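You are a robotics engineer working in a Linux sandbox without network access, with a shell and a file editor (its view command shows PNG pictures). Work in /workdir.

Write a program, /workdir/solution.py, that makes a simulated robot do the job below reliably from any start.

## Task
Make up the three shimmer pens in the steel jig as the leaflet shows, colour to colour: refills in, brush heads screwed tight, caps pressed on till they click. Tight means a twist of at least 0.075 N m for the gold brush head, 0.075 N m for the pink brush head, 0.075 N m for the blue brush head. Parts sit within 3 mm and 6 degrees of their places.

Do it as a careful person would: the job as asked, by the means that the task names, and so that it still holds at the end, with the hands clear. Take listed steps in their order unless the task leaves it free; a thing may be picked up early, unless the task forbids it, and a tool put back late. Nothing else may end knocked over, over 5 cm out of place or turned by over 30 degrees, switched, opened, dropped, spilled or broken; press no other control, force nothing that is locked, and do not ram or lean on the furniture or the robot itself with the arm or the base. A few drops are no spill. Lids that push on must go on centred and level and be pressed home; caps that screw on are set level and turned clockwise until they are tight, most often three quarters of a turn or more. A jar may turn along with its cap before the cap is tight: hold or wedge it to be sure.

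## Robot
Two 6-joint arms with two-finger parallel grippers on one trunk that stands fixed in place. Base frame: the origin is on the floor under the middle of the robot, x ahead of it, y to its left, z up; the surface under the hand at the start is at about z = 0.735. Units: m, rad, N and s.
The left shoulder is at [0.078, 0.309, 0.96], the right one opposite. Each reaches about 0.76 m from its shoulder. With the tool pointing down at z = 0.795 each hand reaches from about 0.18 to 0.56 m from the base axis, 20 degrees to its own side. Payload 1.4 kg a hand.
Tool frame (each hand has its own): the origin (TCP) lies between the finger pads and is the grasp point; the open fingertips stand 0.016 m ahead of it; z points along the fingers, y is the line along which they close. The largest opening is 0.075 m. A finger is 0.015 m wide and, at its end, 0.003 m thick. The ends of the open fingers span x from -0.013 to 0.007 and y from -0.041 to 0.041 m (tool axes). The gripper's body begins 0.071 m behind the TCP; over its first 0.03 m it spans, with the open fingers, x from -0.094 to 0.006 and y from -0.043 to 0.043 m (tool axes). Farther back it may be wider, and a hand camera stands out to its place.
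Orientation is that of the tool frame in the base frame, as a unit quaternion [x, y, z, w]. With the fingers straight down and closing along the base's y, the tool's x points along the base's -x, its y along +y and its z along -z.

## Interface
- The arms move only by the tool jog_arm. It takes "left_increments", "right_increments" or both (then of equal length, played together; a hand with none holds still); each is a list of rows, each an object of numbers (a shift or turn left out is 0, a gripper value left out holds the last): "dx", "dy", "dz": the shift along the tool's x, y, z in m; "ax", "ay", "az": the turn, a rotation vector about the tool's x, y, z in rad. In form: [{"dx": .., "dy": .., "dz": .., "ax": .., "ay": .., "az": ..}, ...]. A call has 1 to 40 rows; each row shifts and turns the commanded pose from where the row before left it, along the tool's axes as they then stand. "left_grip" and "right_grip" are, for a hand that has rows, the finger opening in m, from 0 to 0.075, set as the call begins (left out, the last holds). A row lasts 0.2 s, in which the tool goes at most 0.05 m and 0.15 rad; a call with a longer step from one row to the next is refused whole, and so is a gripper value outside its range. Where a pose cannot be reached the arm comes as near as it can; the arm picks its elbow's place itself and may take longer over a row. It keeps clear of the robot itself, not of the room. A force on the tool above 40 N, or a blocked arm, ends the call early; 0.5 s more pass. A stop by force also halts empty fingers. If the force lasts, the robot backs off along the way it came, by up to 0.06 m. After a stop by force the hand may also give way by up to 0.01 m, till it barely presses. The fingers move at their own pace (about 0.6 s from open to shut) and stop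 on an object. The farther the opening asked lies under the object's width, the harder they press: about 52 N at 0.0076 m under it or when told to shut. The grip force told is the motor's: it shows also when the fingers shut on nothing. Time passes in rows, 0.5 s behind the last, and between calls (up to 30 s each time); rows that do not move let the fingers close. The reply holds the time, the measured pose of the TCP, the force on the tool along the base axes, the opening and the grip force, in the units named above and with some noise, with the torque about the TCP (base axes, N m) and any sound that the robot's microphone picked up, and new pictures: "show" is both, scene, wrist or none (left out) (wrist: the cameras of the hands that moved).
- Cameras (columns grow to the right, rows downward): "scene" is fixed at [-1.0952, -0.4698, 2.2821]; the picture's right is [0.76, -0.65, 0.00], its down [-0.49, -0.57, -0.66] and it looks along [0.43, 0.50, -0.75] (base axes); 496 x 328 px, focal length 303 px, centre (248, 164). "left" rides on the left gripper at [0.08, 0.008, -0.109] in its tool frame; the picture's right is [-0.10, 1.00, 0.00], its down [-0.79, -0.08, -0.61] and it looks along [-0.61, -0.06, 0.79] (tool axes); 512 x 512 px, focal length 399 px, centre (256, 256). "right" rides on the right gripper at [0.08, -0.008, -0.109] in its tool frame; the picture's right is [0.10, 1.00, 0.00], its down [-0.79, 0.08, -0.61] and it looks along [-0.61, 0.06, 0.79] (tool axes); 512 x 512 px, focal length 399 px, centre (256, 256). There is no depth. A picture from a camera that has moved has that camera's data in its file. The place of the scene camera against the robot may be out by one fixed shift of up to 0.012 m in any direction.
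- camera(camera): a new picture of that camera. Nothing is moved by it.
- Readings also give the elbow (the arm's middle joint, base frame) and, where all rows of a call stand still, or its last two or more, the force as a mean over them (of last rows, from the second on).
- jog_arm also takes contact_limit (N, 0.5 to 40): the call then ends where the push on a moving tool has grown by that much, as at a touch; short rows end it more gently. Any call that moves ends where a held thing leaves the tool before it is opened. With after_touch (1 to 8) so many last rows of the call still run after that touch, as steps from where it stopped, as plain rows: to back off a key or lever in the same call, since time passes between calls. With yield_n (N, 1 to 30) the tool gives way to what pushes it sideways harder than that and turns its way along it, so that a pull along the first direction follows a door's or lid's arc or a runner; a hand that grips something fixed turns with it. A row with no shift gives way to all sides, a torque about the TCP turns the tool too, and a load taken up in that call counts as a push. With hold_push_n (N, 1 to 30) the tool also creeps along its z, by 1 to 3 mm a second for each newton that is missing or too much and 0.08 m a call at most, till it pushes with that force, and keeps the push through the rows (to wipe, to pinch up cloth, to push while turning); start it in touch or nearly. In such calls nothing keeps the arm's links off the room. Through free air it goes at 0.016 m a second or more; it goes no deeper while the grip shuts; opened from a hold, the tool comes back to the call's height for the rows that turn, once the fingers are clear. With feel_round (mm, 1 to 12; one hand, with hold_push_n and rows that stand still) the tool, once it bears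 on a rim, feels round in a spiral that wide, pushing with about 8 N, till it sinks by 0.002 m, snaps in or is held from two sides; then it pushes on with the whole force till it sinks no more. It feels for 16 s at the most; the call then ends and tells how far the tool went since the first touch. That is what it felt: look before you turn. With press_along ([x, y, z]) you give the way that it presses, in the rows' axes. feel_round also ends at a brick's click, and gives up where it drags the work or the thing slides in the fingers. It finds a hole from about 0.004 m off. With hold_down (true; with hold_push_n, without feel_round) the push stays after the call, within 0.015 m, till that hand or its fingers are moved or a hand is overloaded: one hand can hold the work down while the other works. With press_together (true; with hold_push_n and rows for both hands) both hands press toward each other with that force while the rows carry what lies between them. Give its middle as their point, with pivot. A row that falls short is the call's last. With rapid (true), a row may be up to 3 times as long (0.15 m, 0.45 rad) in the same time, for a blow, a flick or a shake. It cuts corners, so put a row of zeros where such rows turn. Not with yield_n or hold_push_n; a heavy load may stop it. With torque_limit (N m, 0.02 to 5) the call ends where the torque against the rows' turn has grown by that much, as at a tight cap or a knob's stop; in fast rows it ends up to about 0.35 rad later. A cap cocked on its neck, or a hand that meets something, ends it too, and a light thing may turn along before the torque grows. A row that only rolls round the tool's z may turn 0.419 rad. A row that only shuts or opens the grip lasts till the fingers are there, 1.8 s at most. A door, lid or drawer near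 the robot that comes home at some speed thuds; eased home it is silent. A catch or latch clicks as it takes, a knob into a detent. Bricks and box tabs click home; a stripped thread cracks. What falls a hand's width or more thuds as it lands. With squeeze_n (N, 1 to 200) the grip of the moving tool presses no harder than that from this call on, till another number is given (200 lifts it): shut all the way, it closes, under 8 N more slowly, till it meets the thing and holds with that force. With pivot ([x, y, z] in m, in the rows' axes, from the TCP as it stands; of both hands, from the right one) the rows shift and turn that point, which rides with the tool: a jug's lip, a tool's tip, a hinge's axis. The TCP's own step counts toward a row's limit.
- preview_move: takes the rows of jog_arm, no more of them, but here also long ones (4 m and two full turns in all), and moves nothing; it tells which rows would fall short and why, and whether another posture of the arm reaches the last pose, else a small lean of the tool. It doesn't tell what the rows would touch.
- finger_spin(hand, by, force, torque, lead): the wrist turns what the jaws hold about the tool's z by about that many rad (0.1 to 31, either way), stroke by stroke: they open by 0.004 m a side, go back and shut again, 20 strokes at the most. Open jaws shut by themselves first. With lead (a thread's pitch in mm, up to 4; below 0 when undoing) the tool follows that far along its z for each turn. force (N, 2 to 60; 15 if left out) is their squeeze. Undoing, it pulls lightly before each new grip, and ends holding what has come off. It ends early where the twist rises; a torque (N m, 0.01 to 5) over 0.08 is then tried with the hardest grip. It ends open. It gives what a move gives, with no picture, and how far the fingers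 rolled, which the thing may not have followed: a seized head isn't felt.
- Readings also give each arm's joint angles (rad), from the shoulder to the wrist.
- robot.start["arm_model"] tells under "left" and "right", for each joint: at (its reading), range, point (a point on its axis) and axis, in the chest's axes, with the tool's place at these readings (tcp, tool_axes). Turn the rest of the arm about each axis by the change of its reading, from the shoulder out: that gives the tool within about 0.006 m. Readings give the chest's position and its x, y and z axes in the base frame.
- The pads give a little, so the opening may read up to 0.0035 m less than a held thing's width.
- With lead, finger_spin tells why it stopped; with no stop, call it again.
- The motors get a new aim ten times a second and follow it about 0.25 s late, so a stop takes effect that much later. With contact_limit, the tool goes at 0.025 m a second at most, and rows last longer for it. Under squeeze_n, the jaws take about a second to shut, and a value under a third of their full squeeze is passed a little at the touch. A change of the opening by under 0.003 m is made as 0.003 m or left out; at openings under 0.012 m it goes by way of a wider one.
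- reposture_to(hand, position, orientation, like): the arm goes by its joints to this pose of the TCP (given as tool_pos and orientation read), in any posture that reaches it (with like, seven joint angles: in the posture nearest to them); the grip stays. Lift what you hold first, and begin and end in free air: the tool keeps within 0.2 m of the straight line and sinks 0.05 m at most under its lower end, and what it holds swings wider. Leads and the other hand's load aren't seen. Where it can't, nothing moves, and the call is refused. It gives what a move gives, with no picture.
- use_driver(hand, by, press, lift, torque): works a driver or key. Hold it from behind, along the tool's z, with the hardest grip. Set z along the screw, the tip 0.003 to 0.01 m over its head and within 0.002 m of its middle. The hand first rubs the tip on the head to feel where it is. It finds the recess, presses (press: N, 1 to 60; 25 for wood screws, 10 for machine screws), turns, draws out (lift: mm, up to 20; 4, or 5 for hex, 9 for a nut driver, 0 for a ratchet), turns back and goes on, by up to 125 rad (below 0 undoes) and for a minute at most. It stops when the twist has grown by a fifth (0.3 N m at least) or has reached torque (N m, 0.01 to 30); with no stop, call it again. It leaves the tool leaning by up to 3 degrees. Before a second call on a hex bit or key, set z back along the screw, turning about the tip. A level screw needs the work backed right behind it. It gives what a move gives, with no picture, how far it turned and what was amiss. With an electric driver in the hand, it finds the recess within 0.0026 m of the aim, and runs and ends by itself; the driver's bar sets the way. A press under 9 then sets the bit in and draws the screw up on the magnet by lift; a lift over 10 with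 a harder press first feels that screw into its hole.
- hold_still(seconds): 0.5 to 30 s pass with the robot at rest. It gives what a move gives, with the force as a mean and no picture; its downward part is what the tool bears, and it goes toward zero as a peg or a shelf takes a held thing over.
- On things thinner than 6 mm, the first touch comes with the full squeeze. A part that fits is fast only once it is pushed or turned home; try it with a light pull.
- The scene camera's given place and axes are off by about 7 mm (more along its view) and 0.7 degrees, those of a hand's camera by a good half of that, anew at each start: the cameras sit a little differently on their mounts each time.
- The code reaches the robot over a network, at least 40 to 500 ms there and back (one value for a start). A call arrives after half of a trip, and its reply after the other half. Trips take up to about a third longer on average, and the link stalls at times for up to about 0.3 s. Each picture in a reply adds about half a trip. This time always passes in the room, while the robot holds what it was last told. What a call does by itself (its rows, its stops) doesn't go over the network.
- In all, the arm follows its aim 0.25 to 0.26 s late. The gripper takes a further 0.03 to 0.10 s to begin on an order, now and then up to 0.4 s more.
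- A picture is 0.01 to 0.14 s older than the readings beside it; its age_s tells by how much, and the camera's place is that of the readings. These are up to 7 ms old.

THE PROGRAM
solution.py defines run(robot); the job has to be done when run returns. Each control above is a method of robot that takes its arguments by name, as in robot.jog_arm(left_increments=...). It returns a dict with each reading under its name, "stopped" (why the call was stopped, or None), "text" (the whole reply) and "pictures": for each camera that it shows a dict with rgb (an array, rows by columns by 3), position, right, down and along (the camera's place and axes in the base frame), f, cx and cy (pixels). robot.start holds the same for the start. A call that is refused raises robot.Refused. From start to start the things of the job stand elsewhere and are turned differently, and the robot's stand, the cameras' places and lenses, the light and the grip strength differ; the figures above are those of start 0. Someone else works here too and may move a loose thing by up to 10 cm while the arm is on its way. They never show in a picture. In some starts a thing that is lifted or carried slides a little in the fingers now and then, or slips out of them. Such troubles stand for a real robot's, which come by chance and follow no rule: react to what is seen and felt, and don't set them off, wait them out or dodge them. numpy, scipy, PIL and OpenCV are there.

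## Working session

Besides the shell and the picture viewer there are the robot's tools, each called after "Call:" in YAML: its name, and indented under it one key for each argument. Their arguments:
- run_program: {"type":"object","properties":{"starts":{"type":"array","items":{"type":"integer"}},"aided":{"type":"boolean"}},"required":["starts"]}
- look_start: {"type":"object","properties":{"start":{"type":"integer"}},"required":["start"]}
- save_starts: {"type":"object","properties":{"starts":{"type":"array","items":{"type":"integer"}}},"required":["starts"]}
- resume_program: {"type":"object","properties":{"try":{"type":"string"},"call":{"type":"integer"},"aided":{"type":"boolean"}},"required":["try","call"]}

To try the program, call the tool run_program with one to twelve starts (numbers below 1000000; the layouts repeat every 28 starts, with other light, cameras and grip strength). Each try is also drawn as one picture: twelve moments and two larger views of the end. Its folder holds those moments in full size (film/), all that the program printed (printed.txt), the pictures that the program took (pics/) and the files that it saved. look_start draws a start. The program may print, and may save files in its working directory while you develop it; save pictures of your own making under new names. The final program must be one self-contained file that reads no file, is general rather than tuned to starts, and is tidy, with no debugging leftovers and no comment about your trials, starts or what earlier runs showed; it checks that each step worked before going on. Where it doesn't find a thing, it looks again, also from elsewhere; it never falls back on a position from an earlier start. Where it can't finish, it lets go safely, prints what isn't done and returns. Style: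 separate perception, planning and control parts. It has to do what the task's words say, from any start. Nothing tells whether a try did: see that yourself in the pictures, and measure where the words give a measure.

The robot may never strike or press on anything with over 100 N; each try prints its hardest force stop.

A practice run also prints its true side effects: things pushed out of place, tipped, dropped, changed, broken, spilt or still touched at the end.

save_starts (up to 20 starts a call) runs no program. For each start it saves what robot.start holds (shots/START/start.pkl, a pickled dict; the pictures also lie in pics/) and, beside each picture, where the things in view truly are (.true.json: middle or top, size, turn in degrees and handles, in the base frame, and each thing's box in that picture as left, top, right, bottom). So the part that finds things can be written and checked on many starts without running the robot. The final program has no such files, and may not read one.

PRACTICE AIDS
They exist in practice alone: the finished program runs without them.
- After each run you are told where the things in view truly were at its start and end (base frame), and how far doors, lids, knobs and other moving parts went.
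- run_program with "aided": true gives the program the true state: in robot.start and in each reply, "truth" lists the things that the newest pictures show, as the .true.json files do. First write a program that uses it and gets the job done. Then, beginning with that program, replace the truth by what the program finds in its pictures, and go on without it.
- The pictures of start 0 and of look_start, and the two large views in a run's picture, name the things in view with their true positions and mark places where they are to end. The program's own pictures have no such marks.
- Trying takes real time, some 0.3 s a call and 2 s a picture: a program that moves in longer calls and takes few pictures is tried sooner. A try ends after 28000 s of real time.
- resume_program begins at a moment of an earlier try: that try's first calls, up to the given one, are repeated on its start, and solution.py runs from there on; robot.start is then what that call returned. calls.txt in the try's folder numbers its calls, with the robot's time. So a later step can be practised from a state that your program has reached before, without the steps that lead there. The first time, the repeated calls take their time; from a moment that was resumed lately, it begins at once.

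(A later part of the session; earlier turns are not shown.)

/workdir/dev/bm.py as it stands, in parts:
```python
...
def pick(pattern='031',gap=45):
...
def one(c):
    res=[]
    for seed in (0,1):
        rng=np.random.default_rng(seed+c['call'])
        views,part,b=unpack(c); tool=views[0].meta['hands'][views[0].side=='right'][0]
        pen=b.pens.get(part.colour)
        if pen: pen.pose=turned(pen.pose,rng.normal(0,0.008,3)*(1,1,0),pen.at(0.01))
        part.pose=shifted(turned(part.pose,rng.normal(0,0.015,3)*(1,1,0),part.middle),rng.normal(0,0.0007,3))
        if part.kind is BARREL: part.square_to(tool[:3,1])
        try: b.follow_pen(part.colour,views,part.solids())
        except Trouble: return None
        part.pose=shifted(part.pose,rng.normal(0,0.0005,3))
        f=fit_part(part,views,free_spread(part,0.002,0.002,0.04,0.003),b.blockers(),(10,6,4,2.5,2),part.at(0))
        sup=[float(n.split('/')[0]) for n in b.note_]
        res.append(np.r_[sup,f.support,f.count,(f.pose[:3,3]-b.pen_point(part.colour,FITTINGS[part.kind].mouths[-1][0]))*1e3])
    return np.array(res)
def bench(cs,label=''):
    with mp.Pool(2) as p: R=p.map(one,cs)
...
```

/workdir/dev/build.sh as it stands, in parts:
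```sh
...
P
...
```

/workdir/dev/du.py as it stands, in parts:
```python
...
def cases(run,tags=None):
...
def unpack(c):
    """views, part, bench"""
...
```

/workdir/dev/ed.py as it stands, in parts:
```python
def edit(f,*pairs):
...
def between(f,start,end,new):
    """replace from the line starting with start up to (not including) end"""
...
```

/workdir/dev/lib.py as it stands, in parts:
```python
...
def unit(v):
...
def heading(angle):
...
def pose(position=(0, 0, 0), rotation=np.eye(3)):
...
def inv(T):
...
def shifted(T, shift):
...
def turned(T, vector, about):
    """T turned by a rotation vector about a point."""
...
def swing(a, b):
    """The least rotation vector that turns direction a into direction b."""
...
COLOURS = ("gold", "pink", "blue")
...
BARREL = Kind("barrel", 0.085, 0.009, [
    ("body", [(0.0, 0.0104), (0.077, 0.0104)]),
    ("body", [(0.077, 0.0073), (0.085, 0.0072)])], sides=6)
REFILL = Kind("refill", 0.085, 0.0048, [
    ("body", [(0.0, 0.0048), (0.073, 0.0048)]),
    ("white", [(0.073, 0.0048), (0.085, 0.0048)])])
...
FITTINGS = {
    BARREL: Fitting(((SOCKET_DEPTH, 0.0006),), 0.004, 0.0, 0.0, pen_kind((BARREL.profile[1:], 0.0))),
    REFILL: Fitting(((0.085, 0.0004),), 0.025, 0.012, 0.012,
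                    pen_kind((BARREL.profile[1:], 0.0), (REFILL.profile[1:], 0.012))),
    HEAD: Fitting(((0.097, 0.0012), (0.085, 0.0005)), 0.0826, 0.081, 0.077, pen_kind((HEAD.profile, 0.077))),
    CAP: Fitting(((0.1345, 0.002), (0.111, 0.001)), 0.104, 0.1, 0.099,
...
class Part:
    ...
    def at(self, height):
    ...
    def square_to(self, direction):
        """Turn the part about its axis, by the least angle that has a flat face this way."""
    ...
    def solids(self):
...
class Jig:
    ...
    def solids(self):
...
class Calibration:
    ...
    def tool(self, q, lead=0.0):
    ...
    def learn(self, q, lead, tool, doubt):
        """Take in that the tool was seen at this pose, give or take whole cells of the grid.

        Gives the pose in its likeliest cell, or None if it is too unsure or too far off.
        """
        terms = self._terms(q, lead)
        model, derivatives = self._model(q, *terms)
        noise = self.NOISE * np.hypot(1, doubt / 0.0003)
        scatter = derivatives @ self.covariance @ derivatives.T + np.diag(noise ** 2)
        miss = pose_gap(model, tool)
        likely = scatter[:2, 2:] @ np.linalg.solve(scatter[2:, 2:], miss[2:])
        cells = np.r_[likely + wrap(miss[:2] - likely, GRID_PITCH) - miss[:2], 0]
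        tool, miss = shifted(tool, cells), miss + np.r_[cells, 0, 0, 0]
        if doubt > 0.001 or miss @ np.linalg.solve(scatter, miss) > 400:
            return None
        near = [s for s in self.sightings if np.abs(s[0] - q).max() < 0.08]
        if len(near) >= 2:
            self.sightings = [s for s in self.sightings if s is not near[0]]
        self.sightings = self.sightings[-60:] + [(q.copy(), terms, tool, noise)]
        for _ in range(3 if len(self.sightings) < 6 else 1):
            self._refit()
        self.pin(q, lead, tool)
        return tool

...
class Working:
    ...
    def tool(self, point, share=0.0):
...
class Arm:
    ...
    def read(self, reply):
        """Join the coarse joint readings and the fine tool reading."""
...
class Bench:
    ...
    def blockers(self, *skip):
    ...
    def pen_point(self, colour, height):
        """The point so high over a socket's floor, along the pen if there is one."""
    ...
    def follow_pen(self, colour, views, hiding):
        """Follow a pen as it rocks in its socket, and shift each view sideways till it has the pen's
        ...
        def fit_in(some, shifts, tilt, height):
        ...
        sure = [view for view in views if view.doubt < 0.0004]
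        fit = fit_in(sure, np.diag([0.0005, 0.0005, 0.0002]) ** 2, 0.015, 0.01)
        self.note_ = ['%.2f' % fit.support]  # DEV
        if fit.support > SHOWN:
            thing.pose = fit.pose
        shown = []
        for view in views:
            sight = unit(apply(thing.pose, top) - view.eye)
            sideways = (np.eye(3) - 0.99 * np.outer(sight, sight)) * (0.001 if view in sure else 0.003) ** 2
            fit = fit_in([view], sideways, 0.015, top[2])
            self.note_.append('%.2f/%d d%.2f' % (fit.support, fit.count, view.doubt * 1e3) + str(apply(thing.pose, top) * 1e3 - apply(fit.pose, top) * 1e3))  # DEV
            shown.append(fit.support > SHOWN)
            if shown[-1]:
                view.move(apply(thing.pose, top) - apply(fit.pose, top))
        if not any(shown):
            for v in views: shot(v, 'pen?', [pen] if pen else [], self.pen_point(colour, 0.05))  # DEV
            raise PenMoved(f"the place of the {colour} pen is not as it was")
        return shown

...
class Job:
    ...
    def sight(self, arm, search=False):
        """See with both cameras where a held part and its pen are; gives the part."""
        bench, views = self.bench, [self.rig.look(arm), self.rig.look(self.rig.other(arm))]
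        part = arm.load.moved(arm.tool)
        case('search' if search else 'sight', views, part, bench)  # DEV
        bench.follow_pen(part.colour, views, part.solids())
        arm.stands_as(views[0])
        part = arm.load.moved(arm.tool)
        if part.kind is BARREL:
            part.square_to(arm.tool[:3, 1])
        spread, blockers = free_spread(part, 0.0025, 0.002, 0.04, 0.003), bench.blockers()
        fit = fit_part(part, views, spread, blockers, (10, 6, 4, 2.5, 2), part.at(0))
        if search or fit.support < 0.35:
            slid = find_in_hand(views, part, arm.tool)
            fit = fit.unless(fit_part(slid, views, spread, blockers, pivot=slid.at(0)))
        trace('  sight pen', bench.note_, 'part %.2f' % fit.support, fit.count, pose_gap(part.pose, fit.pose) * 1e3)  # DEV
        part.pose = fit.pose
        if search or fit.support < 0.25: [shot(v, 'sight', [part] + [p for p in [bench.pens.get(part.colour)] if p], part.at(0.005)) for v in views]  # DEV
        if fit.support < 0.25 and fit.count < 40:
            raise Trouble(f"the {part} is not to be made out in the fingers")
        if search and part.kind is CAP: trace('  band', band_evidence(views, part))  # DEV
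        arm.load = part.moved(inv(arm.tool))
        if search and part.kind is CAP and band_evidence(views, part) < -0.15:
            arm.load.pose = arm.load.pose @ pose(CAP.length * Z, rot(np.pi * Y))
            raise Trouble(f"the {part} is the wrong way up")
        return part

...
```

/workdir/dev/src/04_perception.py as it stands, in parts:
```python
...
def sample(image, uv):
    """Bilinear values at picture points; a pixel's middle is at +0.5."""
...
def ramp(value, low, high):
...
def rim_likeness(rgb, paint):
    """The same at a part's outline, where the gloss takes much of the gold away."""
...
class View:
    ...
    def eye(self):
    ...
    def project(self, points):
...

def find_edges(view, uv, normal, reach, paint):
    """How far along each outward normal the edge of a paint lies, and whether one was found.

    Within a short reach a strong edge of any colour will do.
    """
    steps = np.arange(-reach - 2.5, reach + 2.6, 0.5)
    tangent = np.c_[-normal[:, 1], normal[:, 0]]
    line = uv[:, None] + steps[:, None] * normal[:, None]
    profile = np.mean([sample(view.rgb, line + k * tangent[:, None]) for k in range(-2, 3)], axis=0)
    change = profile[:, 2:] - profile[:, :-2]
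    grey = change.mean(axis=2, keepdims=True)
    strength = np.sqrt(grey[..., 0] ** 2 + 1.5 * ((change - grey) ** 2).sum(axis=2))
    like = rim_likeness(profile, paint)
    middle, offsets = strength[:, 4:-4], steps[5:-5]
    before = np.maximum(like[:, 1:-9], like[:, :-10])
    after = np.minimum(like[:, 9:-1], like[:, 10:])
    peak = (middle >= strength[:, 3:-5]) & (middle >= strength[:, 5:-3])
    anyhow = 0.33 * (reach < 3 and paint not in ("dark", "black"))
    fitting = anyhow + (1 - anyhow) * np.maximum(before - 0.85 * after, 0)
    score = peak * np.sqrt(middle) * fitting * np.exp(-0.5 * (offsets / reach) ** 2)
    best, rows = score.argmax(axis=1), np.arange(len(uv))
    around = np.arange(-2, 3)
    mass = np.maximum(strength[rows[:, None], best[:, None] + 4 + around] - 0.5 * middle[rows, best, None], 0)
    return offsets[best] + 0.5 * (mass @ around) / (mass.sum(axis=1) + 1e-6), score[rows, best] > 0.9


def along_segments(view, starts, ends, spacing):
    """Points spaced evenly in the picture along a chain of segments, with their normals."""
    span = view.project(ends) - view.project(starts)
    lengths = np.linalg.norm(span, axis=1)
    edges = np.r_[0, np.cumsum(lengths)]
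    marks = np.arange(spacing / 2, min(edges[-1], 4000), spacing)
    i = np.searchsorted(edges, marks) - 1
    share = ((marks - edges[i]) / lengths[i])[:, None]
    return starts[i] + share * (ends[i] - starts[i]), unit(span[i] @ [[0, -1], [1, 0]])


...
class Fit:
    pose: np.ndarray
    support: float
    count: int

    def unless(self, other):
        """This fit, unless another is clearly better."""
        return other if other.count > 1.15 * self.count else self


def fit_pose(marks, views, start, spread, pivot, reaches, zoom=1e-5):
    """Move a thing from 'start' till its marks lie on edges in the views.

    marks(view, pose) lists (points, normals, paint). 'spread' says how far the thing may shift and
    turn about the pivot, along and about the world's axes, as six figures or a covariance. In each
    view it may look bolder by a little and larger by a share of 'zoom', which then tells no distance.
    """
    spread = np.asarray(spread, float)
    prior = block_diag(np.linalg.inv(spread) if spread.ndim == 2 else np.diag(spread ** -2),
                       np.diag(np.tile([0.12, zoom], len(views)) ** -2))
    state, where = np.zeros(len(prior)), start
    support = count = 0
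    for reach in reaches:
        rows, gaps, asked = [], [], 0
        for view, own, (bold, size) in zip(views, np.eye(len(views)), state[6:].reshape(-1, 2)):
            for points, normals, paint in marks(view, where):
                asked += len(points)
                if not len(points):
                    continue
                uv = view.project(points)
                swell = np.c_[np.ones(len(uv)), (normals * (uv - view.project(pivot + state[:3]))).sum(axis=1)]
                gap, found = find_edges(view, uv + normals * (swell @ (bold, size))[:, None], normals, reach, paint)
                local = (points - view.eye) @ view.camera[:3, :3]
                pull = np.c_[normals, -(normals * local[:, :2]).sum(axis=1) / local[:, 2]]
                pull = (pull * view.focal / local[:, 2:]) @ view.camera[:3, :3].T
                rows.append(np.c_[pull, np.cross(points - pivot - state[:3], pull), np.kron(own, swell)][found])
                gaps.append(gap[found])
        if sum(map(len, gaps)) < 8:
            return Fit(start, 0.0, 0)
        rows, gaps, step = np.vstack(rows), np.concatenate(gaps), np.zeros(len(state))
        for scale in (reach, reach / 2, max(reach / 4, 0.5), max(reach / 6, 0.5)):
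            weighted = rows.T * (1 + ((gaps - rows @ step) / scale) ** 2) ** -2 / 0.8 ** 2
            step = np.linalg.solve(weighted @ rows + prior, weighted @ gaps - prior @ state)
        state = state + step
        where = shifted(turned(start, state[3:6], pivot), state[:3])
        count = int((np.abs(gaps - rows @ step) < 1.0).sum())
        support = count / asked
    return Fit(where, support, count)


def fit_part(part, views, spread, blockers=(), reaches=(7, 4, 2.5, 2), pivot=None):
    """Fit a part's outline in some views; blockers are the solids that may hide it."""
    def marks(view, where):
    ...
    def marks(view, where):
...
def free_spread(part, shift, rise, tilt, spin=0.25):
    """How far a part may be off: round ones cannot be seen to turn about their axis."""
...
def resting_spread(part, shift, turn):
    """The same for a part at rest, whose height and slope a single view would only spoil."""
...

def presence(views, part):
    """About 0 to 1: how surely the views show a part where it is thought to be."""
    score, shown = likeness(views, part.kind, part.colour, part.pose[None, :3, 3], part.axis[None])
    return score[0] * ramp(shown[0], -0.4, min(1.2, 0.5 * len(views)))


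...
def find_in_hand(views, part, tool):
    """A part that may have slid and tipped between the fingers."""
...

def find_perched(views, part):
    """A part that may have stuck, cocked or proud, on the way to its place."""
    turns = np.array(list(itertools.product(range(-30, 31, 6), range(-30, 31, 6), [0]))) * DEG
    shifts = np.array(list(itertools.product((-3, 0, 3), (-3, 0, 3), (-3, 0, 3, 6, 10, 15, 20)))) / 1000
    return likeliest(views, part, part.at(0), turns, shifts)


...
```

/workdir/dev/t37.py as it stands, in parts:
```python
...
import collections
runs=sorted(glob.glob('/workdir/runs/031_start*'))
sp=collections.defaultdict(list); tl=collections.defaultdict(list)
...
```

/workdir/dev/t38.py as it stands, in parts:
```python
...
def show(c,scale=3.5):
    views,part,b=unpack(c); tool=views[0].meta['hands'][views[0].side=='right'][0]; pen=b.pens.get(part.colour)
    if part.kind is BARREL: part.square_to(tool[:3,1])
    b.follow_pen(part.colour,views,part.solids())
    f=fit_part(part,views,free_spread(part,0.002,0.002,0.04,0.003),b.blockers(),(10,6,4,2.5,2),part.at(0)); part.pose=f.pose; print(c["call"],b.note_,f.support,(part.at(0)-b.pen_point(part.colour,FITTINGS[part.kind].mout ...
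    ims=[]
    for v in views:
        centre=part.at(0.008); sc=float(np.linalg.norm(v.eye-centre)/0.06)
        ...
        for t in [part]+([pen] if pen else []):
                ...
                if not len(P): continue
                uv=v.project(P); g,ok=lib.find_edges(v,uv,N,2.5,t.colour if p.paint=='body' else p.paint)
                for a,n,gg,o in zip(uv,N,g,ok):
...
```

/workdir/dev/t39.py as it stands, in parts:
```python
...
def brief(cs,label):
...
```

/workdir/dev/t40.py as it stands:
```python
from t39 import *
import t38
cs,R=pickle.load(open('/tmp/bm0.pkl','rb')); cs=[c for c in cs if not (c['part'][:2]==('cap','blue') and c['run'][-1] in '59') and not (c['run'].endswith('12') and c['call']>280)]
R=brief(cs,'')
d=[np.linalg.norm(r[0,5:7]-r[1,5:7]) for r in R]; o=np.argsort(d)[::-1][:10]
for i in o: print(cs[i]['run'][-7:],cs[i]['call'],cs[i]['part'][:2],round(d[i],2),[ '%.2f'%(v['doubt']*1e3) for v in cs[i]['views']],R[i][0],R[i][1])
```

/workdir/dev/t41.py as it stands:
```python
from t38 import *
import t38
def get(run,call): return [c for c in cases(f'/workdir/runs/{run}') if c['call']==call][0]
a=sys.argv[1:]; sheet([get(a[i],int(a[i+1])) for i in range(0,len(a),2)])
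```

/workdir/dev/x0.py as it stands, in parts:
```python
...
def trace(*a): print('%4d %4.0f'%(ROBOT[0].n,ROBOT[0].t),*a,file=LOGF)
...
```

View /tmp/v.jpg

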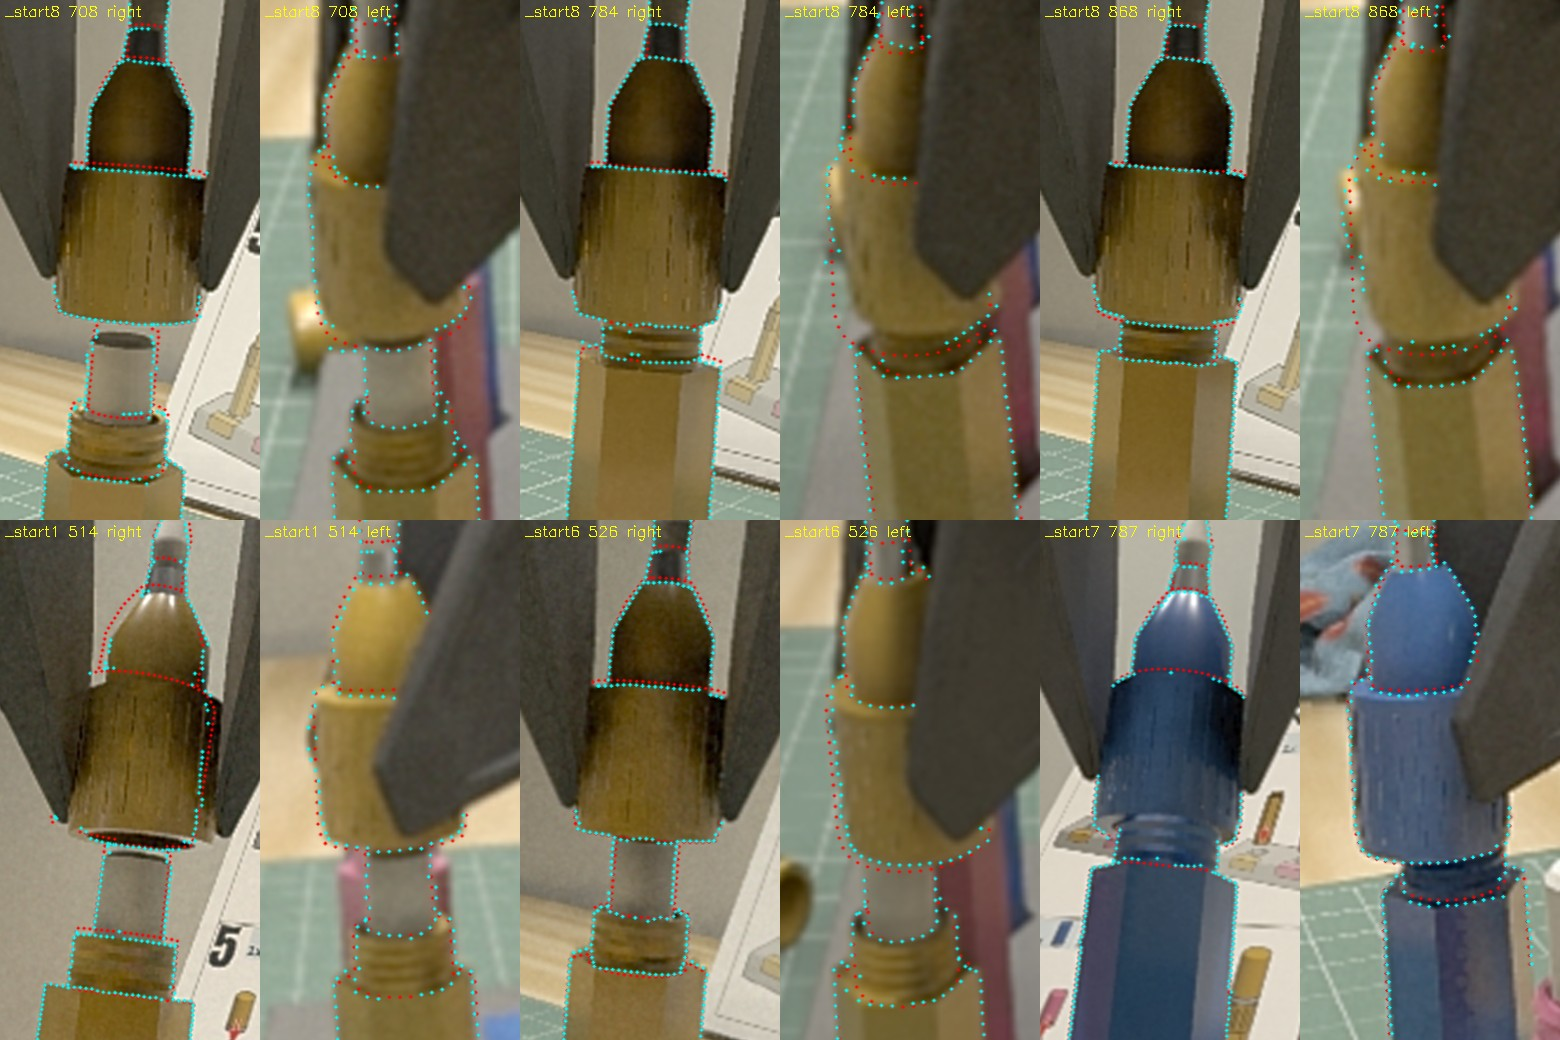

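```bash
cd /workdir/dev; python3 - <<'E'
from ed import *
between('04','def find_edges(','def along_segments(','''def find_edges(view, uv, normals, paints, reach):
    """How far along each outward normal the edge of its paint lies, and whether one was found.

    A strong edge of another colour counts for a little. Over a long reach, those edges are
    preferred that one and the same shift of the whole outline would meet.
    """
    steps = np.arange(-reach - 2.5, reach + 2.6, 0.5)
    line = uv[:, None] + steps[:, None] * normals[:, None]
    profile = np.mean([sample(view.rgb, line + k * normals[:, None, ::-1] * (-1, 1)) for k in range(-2, 3)], axis=0)
    change = profile[:, 2:] - profile[:, :-2]
    grey = change.mean(axis=2, keepdims=True)
    strength = np.sqrt(grey[..., 0] ** 2 + 1.5 * ((change - grey) ** 2).sum(axis=2))
    like = np.zeros(profile.shape[:2])
    for paint in set(paints):
        like[paints == paint] = rim_likeness(profile[paints == paint], paint)
    middle, offsets, rows = strength[:, 4:-4], steps[5:-5], np.arange(len(uv))[:, None]
    fitting = np.maximum(like[:, 1:-9], like[:, :-10]) - 0.85 * np.minimum(like[:, 9:-1], like[:, 10:])
    anyhow = ANYHOW[reach > 3] * ~np.isin(paints, ("dark", "black"))[:, None]
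    peak = (middle >= strength[:, 3:-5]) & (middle >= strength[:, 5:-3])
    score = peak * np.sqrt(middle) * (anyhow + (1 - anyhow) * np.maximum(fitting, 0))
    expected, width = 0.0, reach
    if reach > 3:
        shifts = np.array(list(itertools.product(np.arange(-reach, reach + 0.1), repeat=2)))
        shifts = shifts[np.linalg.norm(shifts, axis=1) <= reach]
        votes = cv2.GaussianBlur(ramp(score, 0.6, VOTE), (9, 1), 2.2)[rows, np.round(2 * (normals @ shifts.T + reach)).astype(int)]
        shift = shifts[np.argmax(votes.sum(axis=0) * (1 - 0.25 * (shifts ** 2).sum(axis=1) / reach ** 2))]
        expected, width = normals @ shift[:, None], 1.5 + reach / 5
    score = score * np.exp(-0.5 * ((offsets - expected) / width) ** 2)
    best, around = score.argmax(axis=1)[:, None], np.arange(-2, 3)
    mass = np.maximum(strength[rows, best + 4 + around] - 0.5 * middle[rows, best], 0)
    return offsets[best[:, 0]] + 0.5 * (mass @ around) / (mass.sum(axis=1) + 1e-6), score.max(axis=1) > 0.9


ANYHOW, VOTE = (0.33, 0.25), 3.0


''')
between('04','            for points, normals, paint in marks(view, where):','        if sum(map(len, gaps)) < 8:','''            points, normals, paints = map(np.concatenate, zip(*[(points, normals, np.full(len(points), paint))
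                                                                for points, normals, paint in marks(view, where)]))
            asked += len(points)
            if not len(points):
                continue
            uv = view.project(points)
            swell = np.c_[np.ones(len(uv)), (normals * (uv - view.project(pivot + state[:3]))).sum(axis=1)]
            gap, found = find_edges(view, uv + normals * (swell @ (bold, size))[:, None], normals, paints, reach)
            local = (points - view.eye) @ view.camera[:3, :3]
            pull = np.c_[normals, -(normals * local[:, :2]).sum(axis=1) / local[:, 2]]
            pull = (pull * view.focal / local[:, 2:]) @ view.camera[:3, :3].T
            rows.append(np.c_[pull, np.cross(points - pivot - state[:3], pull), np.kron(own, swell)][found])
            gaps.append(gap[found])
''')
edit('04',('''def find_perched(views, part):''','''def fit_in_hand(part, views, tool, blockers):
    """Fit a held part: it lies midway between the pads and flat on them, but may slide and tip along them."""
    closing = tool[:3, 1]
    level = turned(part.pose, swing(part.axis, part.axis - closing * (part.axis @ closing)), part.at(0))
    part = Part(part.kind, part.colour, shifted(level, closing * ((tool[:3, 3] - part.at(0)) @ closing)))
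    part.square_to(closing)
    across = np.outer(closing, closing)
    spread = block_diag(0.0025 ** 2 * (np.eye(3) - 0.9 * across), 0.05 ** 2 * across + 0.012 ** 2 * np.outer(*[np.cross(closing, part.axis)] * 2) + 1e-6 * np.eye(3))
    return fit_part(part, views, spread, blockers, (10, 5, 2.5, 2), part.at(0))


def find_perched(views, part):'''))
between('09','''        if part.kind is BARREL:
            part.square_to''',"        trace('  sight pen'",'''        fit = fit_in_hand(part, views, arm.tool, bench.blockers())
        if search or fit.support < 0.6:
            fit = fit.unless(fit_in_hand(find_in_hand(views, part, arm.tool), views, arm.tool, bench.blockers()))
''')
s=open('bm.py').read()
s=s.replace("        if part.kind is BARREL: part.square_to(tool[:3,1])\n","        e0=views[0].eye.copy()\n")
s=s.replace("        f=fit_part(part,views,free_spread(part,0.002,0.002,0.04,0.003),b.blockers(),(10,6,4,2.5,2),part.at(0))","        tool=shifted(tool,views[0].eye-e0); f=fit_in_hand(part,views,tool,b.blockers())")
s=s.replace("*1e3])\n    return np.array(res)","*1e3,(inv(tool)@f.pose)[1,2:]*1e3])\n    return np.array(res)")
open('bm.py','w').write(s)
s=open('t38.py').read()
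s=s.replace("    if part.kind is BARREL: part.square_to(tool[:3,1])\n","    e0=views[0].eye.copy()\n").replace("f=fit_part(part,views,free_spread(part,0.002,0.002,0.04,0.003),b.blockers(),(10,6,4,2.5,2),part.at(0))","f=fit_in_hand(part,views,shifted(tool,views[0].eye-e0),b.blockers())").replace("N,2.5,t.colour if p.paint=='body' else p.paint)","N,np.full(len(uv),t.colour if p.paint=='body' else p.paint),2.5)")
open('t38.py','w').write(s)
E
cat >> t40.py <<'E'
for k in ('barrel','refill','brush head','cap'):
    g=np.array([r[0,8:] for c,r in zip(cs,R) if c['part'][0]==k]); print(k,g.mean(0),g.std(0))
for a,v in (((0.33,0.0),3.0),((0.33,0.33),3.0),((0.33,0.25),2.0),((0.33,0.25),4.5)):
    lib.ANYHOW,lib.VOTE=a,v; brief(cs,str((a,v)))
E
./build.sh dev/x0.py; export OMP_NUM_THREADS=1 OPENBLAS_NUM_THREADS=1; time python3 t40.py
```

```text
  gba 0.92 0.93 0.89 rep 0.07/0.17 | gbr 0.81 0.90 0.86 rep 0.18/0.21 | pba 0.85 0.94 0.92 rep 0.08/0.29 | bba 0.79 0.92 0.92 rep 0.05/0.13 | bbr 0.85 0.89 0.86 rep 0.05/0.14 | 
_start6 526 ('brush head', 'gold') 2.46 ['0.38', '0.43'] [  0.82   0.83   0.89   0.76 176.    -0.47  -0.02  12.01  -1.79   0.12] [  0.79   0.84   0.91   0.77 180.    -2.55  -1.33  11.91  -6.18   0.18]
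start11 523 ('brush head', 'gold') 0.55 ['0.71', '0.28'] [  0.9    0.82   0.91   0.89 202.     1.62  -0.18  16.27 -11.99   0.22] [  0.91   0.82   0.91   0.9  206.     1.14  -0.44  16.2  -11.13   0.18]
_start7 395 ('refill', 'gold') 0.45 ['0.21', '0.33'] [  0.88   0.88   0.88   0.95 205.     1.83   0.35   4.6    4.31  -0.4 ] [  0.87   0.88   0.88   0.87 183.     1.43   0.55   5.58   4.95  -0.45]
start10 654 ('refill', 'pink') 0.31 ['0.43', '0.28'] [  0.83   0.     0.89   0.92 252.     0.29   1.59   3.93   2.28  -0.13] [  0.88   0.     0.91   0.93 254.     0.48   1.83   3.96   2.4   -0.14]
_start9 161 ('barrel', 'pink') 0.3 ['0.17', '0.27'] [  0.95   0.93   0.99   0.78 205.     1.46  -0.43   4.48   3.11  -0.14] [  0.95   0.93   0.99   0.85 213.     1.76  -0.46   3.81   3.12  -0.16]
_start7 335 ('refill', 'pink') 0.3 ['0.22', '0.29'] [  0.83   0.94   0.92   0.91 211.    -0.58  -0.33   0.73   2.26  -0.22] [  0.86   0.94   0.92   0.94 214.    -0.36  -0.53   2.17   2.23  -0.22]
_start2 171 ('barrel', 'pink') 0.28 ['0.18', '0.18'] [  0.99   0.99   0.97   0.8  222.     0.47  -1.44   4.92  10.86  -0.64] [  0.99   0.99   0.97   0.88 244.     0.75  -1.44   4.52  10.9   -0.64]
_start7 495 ('brush head', 'gold') 0.23 ['inf', '0.26'] [  0.78   0.82   0.8    0.87 188.     0.01  -0.2    0.55  -3.14   0.02] [  0.77   0.76   0.88   0.55 122.     0.22  -0.31   1.21   4.01  -0.25]
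_start5 438 ('refill', 'gold') 0.23 ['0.22', '0.33'] [  0.87   0.94   0.88   0.92 183.     0.07   0.3    1.76  -7.04   0.45] [  0.87   0.96   0.86   0.95 185.     0.28   0.21   2.72  -7.53   0.47]
_start7 123 ('barrel', 'blue') 0.18 ['0.11', '0.33'] [  0.92   0.9    0.93   0.87 270.    -0.22  -0.33   1.66   0.37  -0.02] [  0.92   0.9    0.93   0.88 271.    -0.31  -0.17   2.01  -0.02  -0.02]
barrel [ 1.47 -0.1 ] [3.78 0.25]
refill [ 3.09 -0.27] [2.96 0.2 ]
brush head [-3.22  0.08] [3.42 0.09]
cap [-3.63  0.17] [3.54 0.1 ]
((0.33, 0.0), 3.0)
  gba 0.92 0.92 0.89 rep 0.08/0.10 | gbr 0.81 0.89 0.86 rep 0.19/0.26 | pba 0.85 0.93 0.92 rep 0.06/0.07 | bba 0.79 0.92 0.92 rep 0.04/0.11 | bbr 0.85 0.89 0.85 rep 0.06/0.11 | 
((0.33, 0.33), 3.0)
  gba 0.92 0.93 0.89 rep 0.08/0.27 | gbr 0.82 0.90 0.86 rep 0.17/0.15 | pba 0.85 0.94 0.92 rep 0.08/0.16 | bba 0.78 0.92 0.92 rep 0.06/0.18 | bbr 0.85 0.89 0.86 rep 0.06/0.11 | 
((0.33, 0.25), 2.0)
  gba 0.92 0.93 0.89 rep 0.06/0.10 | gbr 0.81 0.90 0.86 rep 0.18/0.29 | pba 0.85 0.94 0.92 rep 0.08/0.08 | bba 0.79 0.92 0.92 rep 0.06/0.14 | bbr 0.85 0.89 0.86 rep 0.04/0.08 | 
((0.33, 0.25), 4.5)
  gba 0.92 0.93 0.89 rep 0.07/0.18 | gbr 0.81 0.90 0.86 rep 0.19/0.38 | pba 0.85 0.94 0.92 rep 0.07/0.26 | bba 0.79 0.93 0.92 rep 0.06/0.18 | bbr 0.85 0.89 0.87 rep 0.03/0.06 | 
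real	2m1.635s
user	3m52.184s
sys	0m1.922s
```

```bash
cd /workdir/dev; python3 - <<'E'
from ed import *
edit('04',('ANYHOW, VOTE = (0.33, 0.25), 3.0\n\n\n',''),('ANYHOW[reach > 3] *','0.33 *'),('ramp(score, 0.6, VOTE)','ramp(score, 0.6, 2.0)'))
E
./build.sh dev/x0.py
cat > t42.py <<'E'
from bm import *
def P(name,x): x=np.array(x); print('%-28s n %3d'%(name,len(x)),np.percentile(x,[0,5,25,50,75,95,100]) if len(x) else '')
def pen_neg(c):
    views,part,b=unpack(c); rng=np.random.default_rng(c['call']); d=heading(rng.uniform(0,6.3))*rng.uniform(0.015,0.04)
    b.jig.pose=shifted(b.jig.pose,d)
    for p in b.pens.values(): p.pose=shifted(p.pose,d)
    try: b.follow_pen(part.colour,views,part.solids())
    except Trouble: pass
    return [float(n.split('/')[0]) for n in b.note_[1:]]+[part.kind is BARREL]
def held_neg(c):
    views,part,b=unpack(c); tool=views[0].meta['hands'][views[0].side=='right'][0]
    other=[h for h in COLOURS if h!=part.colour][0]
    f=fit_in_hand(Part(part.kind,other,part.pose),views,tool,b.blockers()); g=fit_in_hand(part,views,tool,b.blockers())
    return f.support,g.support,presence(views,Part(part.kind,other,f.pose)),presence(views,Part(part.kind,part.colour,g.pose))
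def rest(c):
    views,part,b=unpack(c); out=[]
    try: b.follow_pen(part.colour,views,part.solids() if part.kind is not REFILL else [])
    except Trouble: return None
    kinds=list(FITTINGS); i=kinds.index(part.kind)
    for k in kinds[i:i+2]:
        p=Part(k,part.colour,pose(b.pen_point(part.colour,FITTINGS[k].rest),b.jig.pose[:3,:3]))
        f=fit_part(p,views,free_spread(p,0.0006,0.003,0.02,0.03),b.blockers(),(9,5,2.5,2)); out.append((k.name,f.support,f.count,(f.pose[2,3]-p.pose[2,3])*1e3,presence(views,Part(k,p.colour,f.pose))))
    return out
def take(c):
    views,part,b=unpack(c); out=[]; rng=np.random.default_rng(c['call'])
    for d in (0,0.03):
        p=Part(part.kind,part.colour,shifted(part.pose,d*heading(rng.uniform(0,6.3))))
        f=fit_part(p,views,resting_spread(p,0.003,0.05),b.blockers(part),(12,7,4,2.5,2)); out+=[f.support,presence(views,Part(p.kind,p.colour,f.pose))]
    return out
cs=pick()
with mp.Pool(2) as pool:
    r=np.array(pool.map(pen_neg,cs)); P('pen moved own',r[r[:,2]==0,0]); P('pen moved obs',r[r[:,2]==0,1]); P('jig moved',r[r[:,2]==1,:2].ravel())
    r=np.array(pool.map(held_neg,cs)); P('held other colour',r[:,0]); P('held',r[:,1]); P('held other presence',r[:,2]); P('held presence',r[:,3])
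    allc=[c for run in sorted(glob.glob('/workdir/runs/031_start*')) for c in cases(run,('rest','take'))]
    rc=[c for c in allc if c['tag']=='rest']; r=pool.map(rest,rc); print('rest fails',sum(x is None for x in r)); r=[x for x in r if x]
    for k in FITTINGS:
        P('rest '+k.name,[x[0][1] for x in r if x[0][0]==k.name]); P('  height',[x[0][3] for x in r if x[0][0]==k.name]);P('  presence',[x[0][4] for x in r if x[0][0]==k.name]); P('  absent',[x[1][1] for x in r if len(x)>1 and x[1][0]==k.name]); P('  absent presence',[x[1][4] for x in r if len(x)>1 and x[1][0]==k.name])
    tc=[c for c in allc if c['tag']=='take']; r=np.array(pool.map(take,tc)); P('take',r[:,0]); P('take presence',r[:,1]); P('moved',r[:,2]); P('moved presence',r[:,3]); P('sum',r[:,0]+r[:,1]); P('moved sum',r[:,2]+r[:,3])
    for i in np.argsort(r[:,0]+r[:,1])[:8]: print(tc[i]['run'][-7:],tc[i]['call'],tc[i]['part'][:2],r[i])
E
export OMP_NUM_THREADS=1 OPENBLAS_NUM_THREADS=1; time python3 t42.py
```

```text
pen moved own                n  77 [0.   0.   0.18 0.3  0.4  0.5  0.81]
pen moved obs                n  77 [0.13 0.23 0.31 0.37 0.45 0.68 0.78]
jig moved                    n  68 [0.   0.   0.11 0.18 0.32 0.54 0.58]
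held other colour            n 111 [0.36 0.77 0.81 0.88 0.93 0.96 0.97]
held                         n 111 [0.38 0.78 0.85 0.9  0.93 0.96 0.97]
held other presence          n 111 [-0.13 -0.06  0.    0.    0.08  0.13  0.15]
held presence                n 111 [0.42 0.59 0.69 0.79 0.88 0.99 1.  ]
rest fails 0
rest barrel                  n  33 [0.82 0.82 0.86 0.9  0.91 0.95 0.96]
  height                     n  33 [-0.14  0.16  0.33  0.42  0.98  1.25  1.27]
  presence                   n  33 [0.76 0.78 0.89 0.98 0.99 1.   1.  ]
  absent                     n   0 
  absent presence            n   0 
rest refill                  n  33 [0.74 0.87 0.93 0.96 0.98 0.99 1.  ]
  height                     n  33 [-2.9  -2.47 -1.86 -1.67 -1.21 -0.3  -0.1 ]
  presence                   n  33 [0.26 0.32 0.37 0.38 0.49 0.67 0.72]
  absent                     n  33 [0.13 0.17 0.27 0.41 0.49 0.65 0.76]
  absent presence            n  33 [-0.06  0.16  0.27  0.31  0.39  0.54  0.55]
rest brush head              n  35 [0.71 0.74 0.81 0.85 0.89 0.94 0.94]
  height                     n  35 [-4.57 -3.03 -0.32 -0.06  0.62  0.96  1.13]
  presence                   n  35 [0.74 0.75 0.76 0.78 0.83 0.86 0.86]
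  absent                     n  33 [0.13 0.15 0.19 0.22 0.26 0.31 0.35]
  absent presence            n  33 [-0.14 -0.1  -0.07 -0.02  0.01  0.07  0.12]
rest cap                     n  56 [0.74 0.84 0.91 0.95 0.98 1.   1.  ]
  height                     n  56 [-1.7  -1.61 -1.45 -1.13 -0.51 -0.15 -0.  ]
  presence                   n  56 [0.49 0.53 0.58 0.58 0.59 0.64 0.69]
  absent                     n  35 [0.16 0.18 0.24 0.29 0.34 0.39 0.43]
  absent presence            n  35 [-0.18 -0.16 -0.14 -0.11 -0.06 -0.02 -0.01]
take                         n 169 [0.1  0.8  0.87 0.91 0.94 0.98 1.  ]
take presence                n 169 [0.   0.48 0.85 0.95 0.98 0.99 0.99]
moved                        n 169 [0.   0.1  0.18 0.25 0.32 0.47 0.63]
moved presence               n 169 [-0.45 -0.28 -0.14 -0.04  0.    0.1   0.88]
sum                          n 169 [0.1  1.41 1.74 1.83 1.9  1.94 1.98]
moved sum                    n 169 [-0.25 -0.03  0.09  0.18  0.28  0.51  1.37]
_start5 3147 ('cap', 'blue') [0.1  0.   0.15 0.  ]
_start9 400 ('brush head', 'gold') [0.15 0.   0.2  0.  ]
_start2 1252 ('cap', 'gold') [0.19 0.   0.11 0.  ]
_start6 755 ('brush head', 'blue') [0.31 0.   0.17 0.  ]
_start9 2845 ('cap', 'blue') [0.68 0.61 0.21 0.03]
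_start5 1753 ('cap', 'blue') [ 0.65  0.67  0.58 -0.03]
_start0 988 ('cap', 'gold') [ 0.93  0.44  0.26 -0.2 ]
_start7 1219 ('cap', 'gold') [0.94 0.44 0.1  0.  ]
real	0m56.524s
user	1m46.264s
sys	0m3.017s
```

```bash
cd /workdir/dev; python3 - <<'E'
from ed import *
edit('04',('def find_edges(view, uv, normals, paints, reach):','def find_edges(view, uv, normals, paints, reach, leeway):'),
('''    A strong edge of another colour counts for a little. Over a long reach, those edges are
    preferred that one and the same shift of the whole outline would meet.''','''    A strong edge of another colour counts for a little, and one beyond a point's leeway for less.
    Over a long reach, those edges are preferred that one shift of the whole outline would meet.'''),
('''np.maximum(fitting, 0))
''','''np.maximum(fitting, 0))
    score, likely = score, np.exp(-0.5 * (offsets / leeway[:, None]) ** 2)
'''.replace('score, likely = score, ','likely = ')),
('cv2.GaussianBlur(ramp(score, 0.6, 2.0), (9, 1), 2.2)[rows, np.round(2 * (normals @ shifts.T + reach)).astype(int)]','cv2.GaussianBlur(ramp(score, 0.6, 2.0) * likely, (9, 1), 2.2)\n        votes = votes[rows, np.round(2 * (normals @ shifts.T + reach)).astype(int)]'),
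('''        shift = shifts[np.argmax(votes.sum(axis=0) * (1 - 0.25 * (shifts ** 2).sum(axis=1) / reach ** 2))]
        expected, width = normals @ shift[:, None], 1.5 + reach / 5
    score = score * np.exp''','''        expected, width = normals @ shifts[votes.sum(axis=0).argmax(), :, None], 1.5 + reach / 5
    score = score * likely * np.exp'''))
between('04','''            gap, found = find_edges(view, uv + normals''','        if sum(map(len, gaps)) < 8:','''            local = (points - view.eye) @ view.camera[:3, :3]
            pull = np.c_[normals, -(normals * local[:, :2]).sum(axis=1) / local[:, 2]]
            pull = (pull * view.focal / local[:, 2:]) @ view.camera[:3, :3].T
            effect = np.c_[pull, np.cross(points - pivot - state[:3], pull), np.kron(own, swell)]
            leeway = np.hypot(1.5, 2.5 * np.sqrt((effect @ spread * effect).sum(axis=1)))
            gap, found = find_edges(view, uv + normals * (swell @ (bold, size))[:, None], normals, paints, reach, leeway)
            rows.append(effect[found])
            gaps.append(gap[found])
''')
edit('04',('''    prior = block_diag(np.linalg.inv(spread) if spread.ndim == 2 else np.diag(spread ** -2),
                       np.diag(np.tile([0.12, zoom], len(views)) ** -2))
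    state, where = np.zeros(len(prior)), start
''','''    spread = block_diag(spread if spread.ndim == 2 else np.diag(spread ** 2), np.diag(np.tile([0.12, zoom], len(views)) ** 2))
    prior, state, where = np.linalg.inv(spread), np.zeros(len(spread)), start
'''),
('''    support: float
    count: int
''','''    count: int = 0
    asked: int = 0

    @property
    def support(self):
        """The share of the visible outline that lies on edges."""
        return self.count / max(self.asked, 1)
'''),('    support = count = 0\n',''),('return Fit(start, 0.0, 0)','return Fit(start, 0, asked)'),
('''        count = int((np.abs(gaps - rows @ step) < 1.0).sum())
        support = count / asked
    return Fit(where, support, count)''','''    return Fit(where, int((np.abs(gaps - rows @ step) < 1.0).sum()), asked)'''))
edit('08',('''            sideways = (np.eye(3) - 0.99 * np.outer(sight, sight)) * (0.001 if view in sure else 0.003) ** 2
            fit = fit_in([view], sideways, 0.015, top[2])
''','''            level = unit(np.cross(sight, Z))
            ways = np.array([level, 0.45 * np.cross(sight, level), 0.1 * sight]) * (0.001 if view in sure else 0.003)
            fit = fit_in([view], ways.T @ ways, 0.015, top[2])
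'''))
s=open('t38.py').read().replace("),2.5)","),2.5,np.full(len(uv),3.0))"); open('t38.py','w').write(s)
s=open('t40.py').read(); s=s[:s.index('for a,v in')]; open('t40.py','w').write(s)
E
./build.sh dev/x0.py; export OMP_NUM_THREADS=1 OPENBLAS_NUM_THREADS=1; python3 t40.py | head -6; python3 t42.py; python3 t41.py 031_start8 708 031_start8 784 031_start8 868 031_start8 1004 031_start6 526 031_start7 787
```

```text
  gba 0.92 0.93 0.90 rep 0.11/0.41 | gbr 0.82 0.90 0.85 rep 0.18/0.64 | pba 0.85 0.93 0.92 rep 0.09/0.23 | bba 0.78 0.92 0.92 rep 0.07/0.18 | bbr 0.85 0.90 0.86 rep 0.07/0.12 | 
_start6 476 ('brush head', 'gold') 1.46 ['0.49', '0.42'] [  0.     0.76   0.92   0.7  162.     0.2    3.4   13.51  -6.17   0.19] [  0.     0.85   0.92   0.8  187.    -0.94   2.49  16.29  -3.75   0.07]
start10 654 ('refill', 'pink') 0.76 ['0.43', '0.28'] [  0.91   0.     0.9    0.93 254.     0.08   1.15   4.01   2.45  -0.14] [  0.87   0.     0.92   0.93 254.     0.47   1.8    3.99   2.49  -0.14]
_start6 526 ('brush head', 'gold') 0.73 ['0.38', '0.43'] [  0.83   0.82   0.88   0.76 178.    -0.27   0.19  11.97  -2.97   0.17] [  0.83   0.82   0.89   0.75 173.    -0.85  -0.25  11.94  -2.74   0.14]
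_start7 495 ('brush head', 'gold') 0.72 ['inf', '0.26'] [  0.79   0.76   0.82   0.67 148.     0.03  -0.75   1.08   4.64  -0.37] [  0.74   0.82   0.74   0.85 182.    -0.23  -0.07   1.01  -3.54   0.09]
pen moved own                n  77 [0.   0.   0.15 0.25 0.35 0.5  0.81]
pen moved obs                n  77 [0.12 0.18 0.26 0.36 0.44 0.7  0.78]
jig moved                    n  68 [0.   0.   0.   0.1  0.18 0.41 0.47]
held other colour            n 111 [0.35 0.74 0.82 0.88 0.93 0.96 0.97]
held                         n 111 [0.38 0.78 0.84 0.9  0.94 0.96 0.97]
held other presence          n 111 [-0.13 -0.06 -0.    0.    0.08  0.13  0.15]
held presence                n 111 [0.41 0.58 0.68 0.79 0.88 0.99 1.  ]
rest fails 0
rest barrel                  n  33 [0.76 0.82 0.86 0.9  0.91 0.94 0.96]
  height                     n  33 [-0.19  0.16  0.32  0.42  0.67  1.08  1.29]
  presence                   n  33 [0.77 0.78 0.89 0.98 0.99 1.   1.  ]
  absent                     n   0 
  absent presence            n   0 
rest refill                  n  33 [0.79 0.83 0.91 0.95 0.98 0.99 1.  ]
  height                     n  33 [-2.64 -2.13 -1.67 -1.34 -0.97 -0.27 -0.15]
  presence                   n  33 [0.2  0.26 0.37 0.38 0.5  0.66 0.71]
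  absent                     n  33 [0.24 0.27 0.33 0.38 0.46 0.52 0.67]
  absent presence            n  33 [-0.08  0.06  0.22  0.27  0.31  0.39  0.44]
rest brush head              n  35 [0.62 0.75 0.86 0.88 0.92 0.93 0.94]
  height                     n  35 [-4.35 -4.12 -0.35 -0.18  0.02  0.58  0.79]
  presence                   n  35 [0.73 0.75 0.76 0.77 0.83 0.86 0.86]
  absent                     n  33 [0.12 0.13 0.19 0.24 0.28 0.35 0.36]
  absent presence            n  33 [-0.14 -0.1  -0.06 -0.02 -0.    0.07  0.11]
rest cap                     n  56 [0.8  0.82 0.93 0.96 0.99 1.   1.  ]
  height                     n  56 [-1.85 -1.76 -1.45 -1.25 -0.49 -0.03  0.95]
  presence                   n  56 [0.48 0.54 0.58 0.58 0.59 0.64 0.67]
  absent                     n  35 [0.13 0.16 0.23 0.28 0.35 0.41 0.44]
  absent presence            n  35 [-0.2  -0.17 -0.14 -0.12 -0.08 -0.05 -0.02]
take                         n 169 [0.1  0.79 0.87 0.91 0.95 0.98 1.  ]
take presence                n 169 [0.   0.48 0.85 0.95 0.98 0.99 0.99]
moved                        n 169 [0.   0.09 0.18 0.26 0.33 0.48 0.68]
moved presence               n 169 [-0.53 -0.32 -0.14 -0.04  0.    0.1   0.88]
sum                          n 169 [0.1  1.41 1.74 1.83 1.89 1.94 1.98]
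moved sum                    n 169 [-0.25 -0.05  0.09  0.17  0.29  0.5   1.41]
_start5 3147 ('cap', 'blue') [0.1  0.   0.19 0.  ]
_start9 400 ('brush head', 'gold') [0.13 0.   0.15 0.  ]
_start2 1252 ('cap', 'gold') [0.22 0.   0.14 0.  ]
_start6 755 ('brush head', 'blue') [0.31 0.   0.18 0.  ]
_start9 2845 ('cap', 'blue') [0.68 0.61 0.31 0.11]
_start5 1753 ('cap', 'blue') [0.65 0.67 0.59 0.01]
_start0 988 ('cap', 'gold') [ 0.93  0.44  0.26 -0.2 ]
_start7 1219 ('cap', 'gold') [0.94 0.44 0.08 0.  ]
708 ['0.74', '0.78/159 d0.34[ 0.03 -0.04 -0.01]', '0.92/95 d0.40[ 0.06 -0.4   0.92]'] 0.8142292490118577 [ 0.2   0.53 14.68] [-0.    0.01  1.  ]
784 ['0.98', '0.99/154 d0.35[-0.01 -0.01 -0.23]', '0.90/61 d0.42[-0.35 -0.41  0.81]'] 0.7607843137254902 [ 0.02  1.25 -0.99] [-0.01 -0.01  1.  ]
868 ['0.98', '0.99/157 d0.35[-0.02 -0.   -0.42]', '0.91/62 d0.42[-0.62 -0.5   0.93]'] 0.7520325203252033 [-1.14 -0.05 -1.81] [-0.01 -0.02  1.  ]
1004 ['0.88', '0.98/148 d0.31[-0.   -0.03 -0.57]', '0.90/74 d0.30[ 0.16 -0.01  0.27]'] 0.793859649122807 [ 0.5   0.48 -3.96] [0.03 0.01 1.  ]
526 ['0.81', '0.81/158 d0.38[0.02 0.01 0.27]', '0.91/85 d0.43[ 0.07 -0.42  0.92]'] 0.7801724137931034 [-1.65 -0.73 11.83] [-0.  0.  1.]
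787 ['0.00', '0.96/170 dinf[ 0.07  0.17 -0.57]', '0.79/57 dinf[-0.91  0.26 -0.16]'] 0.8145161290322581 [ 2.87  2.13 -1.05] [0.   0.01 1.  ]
```

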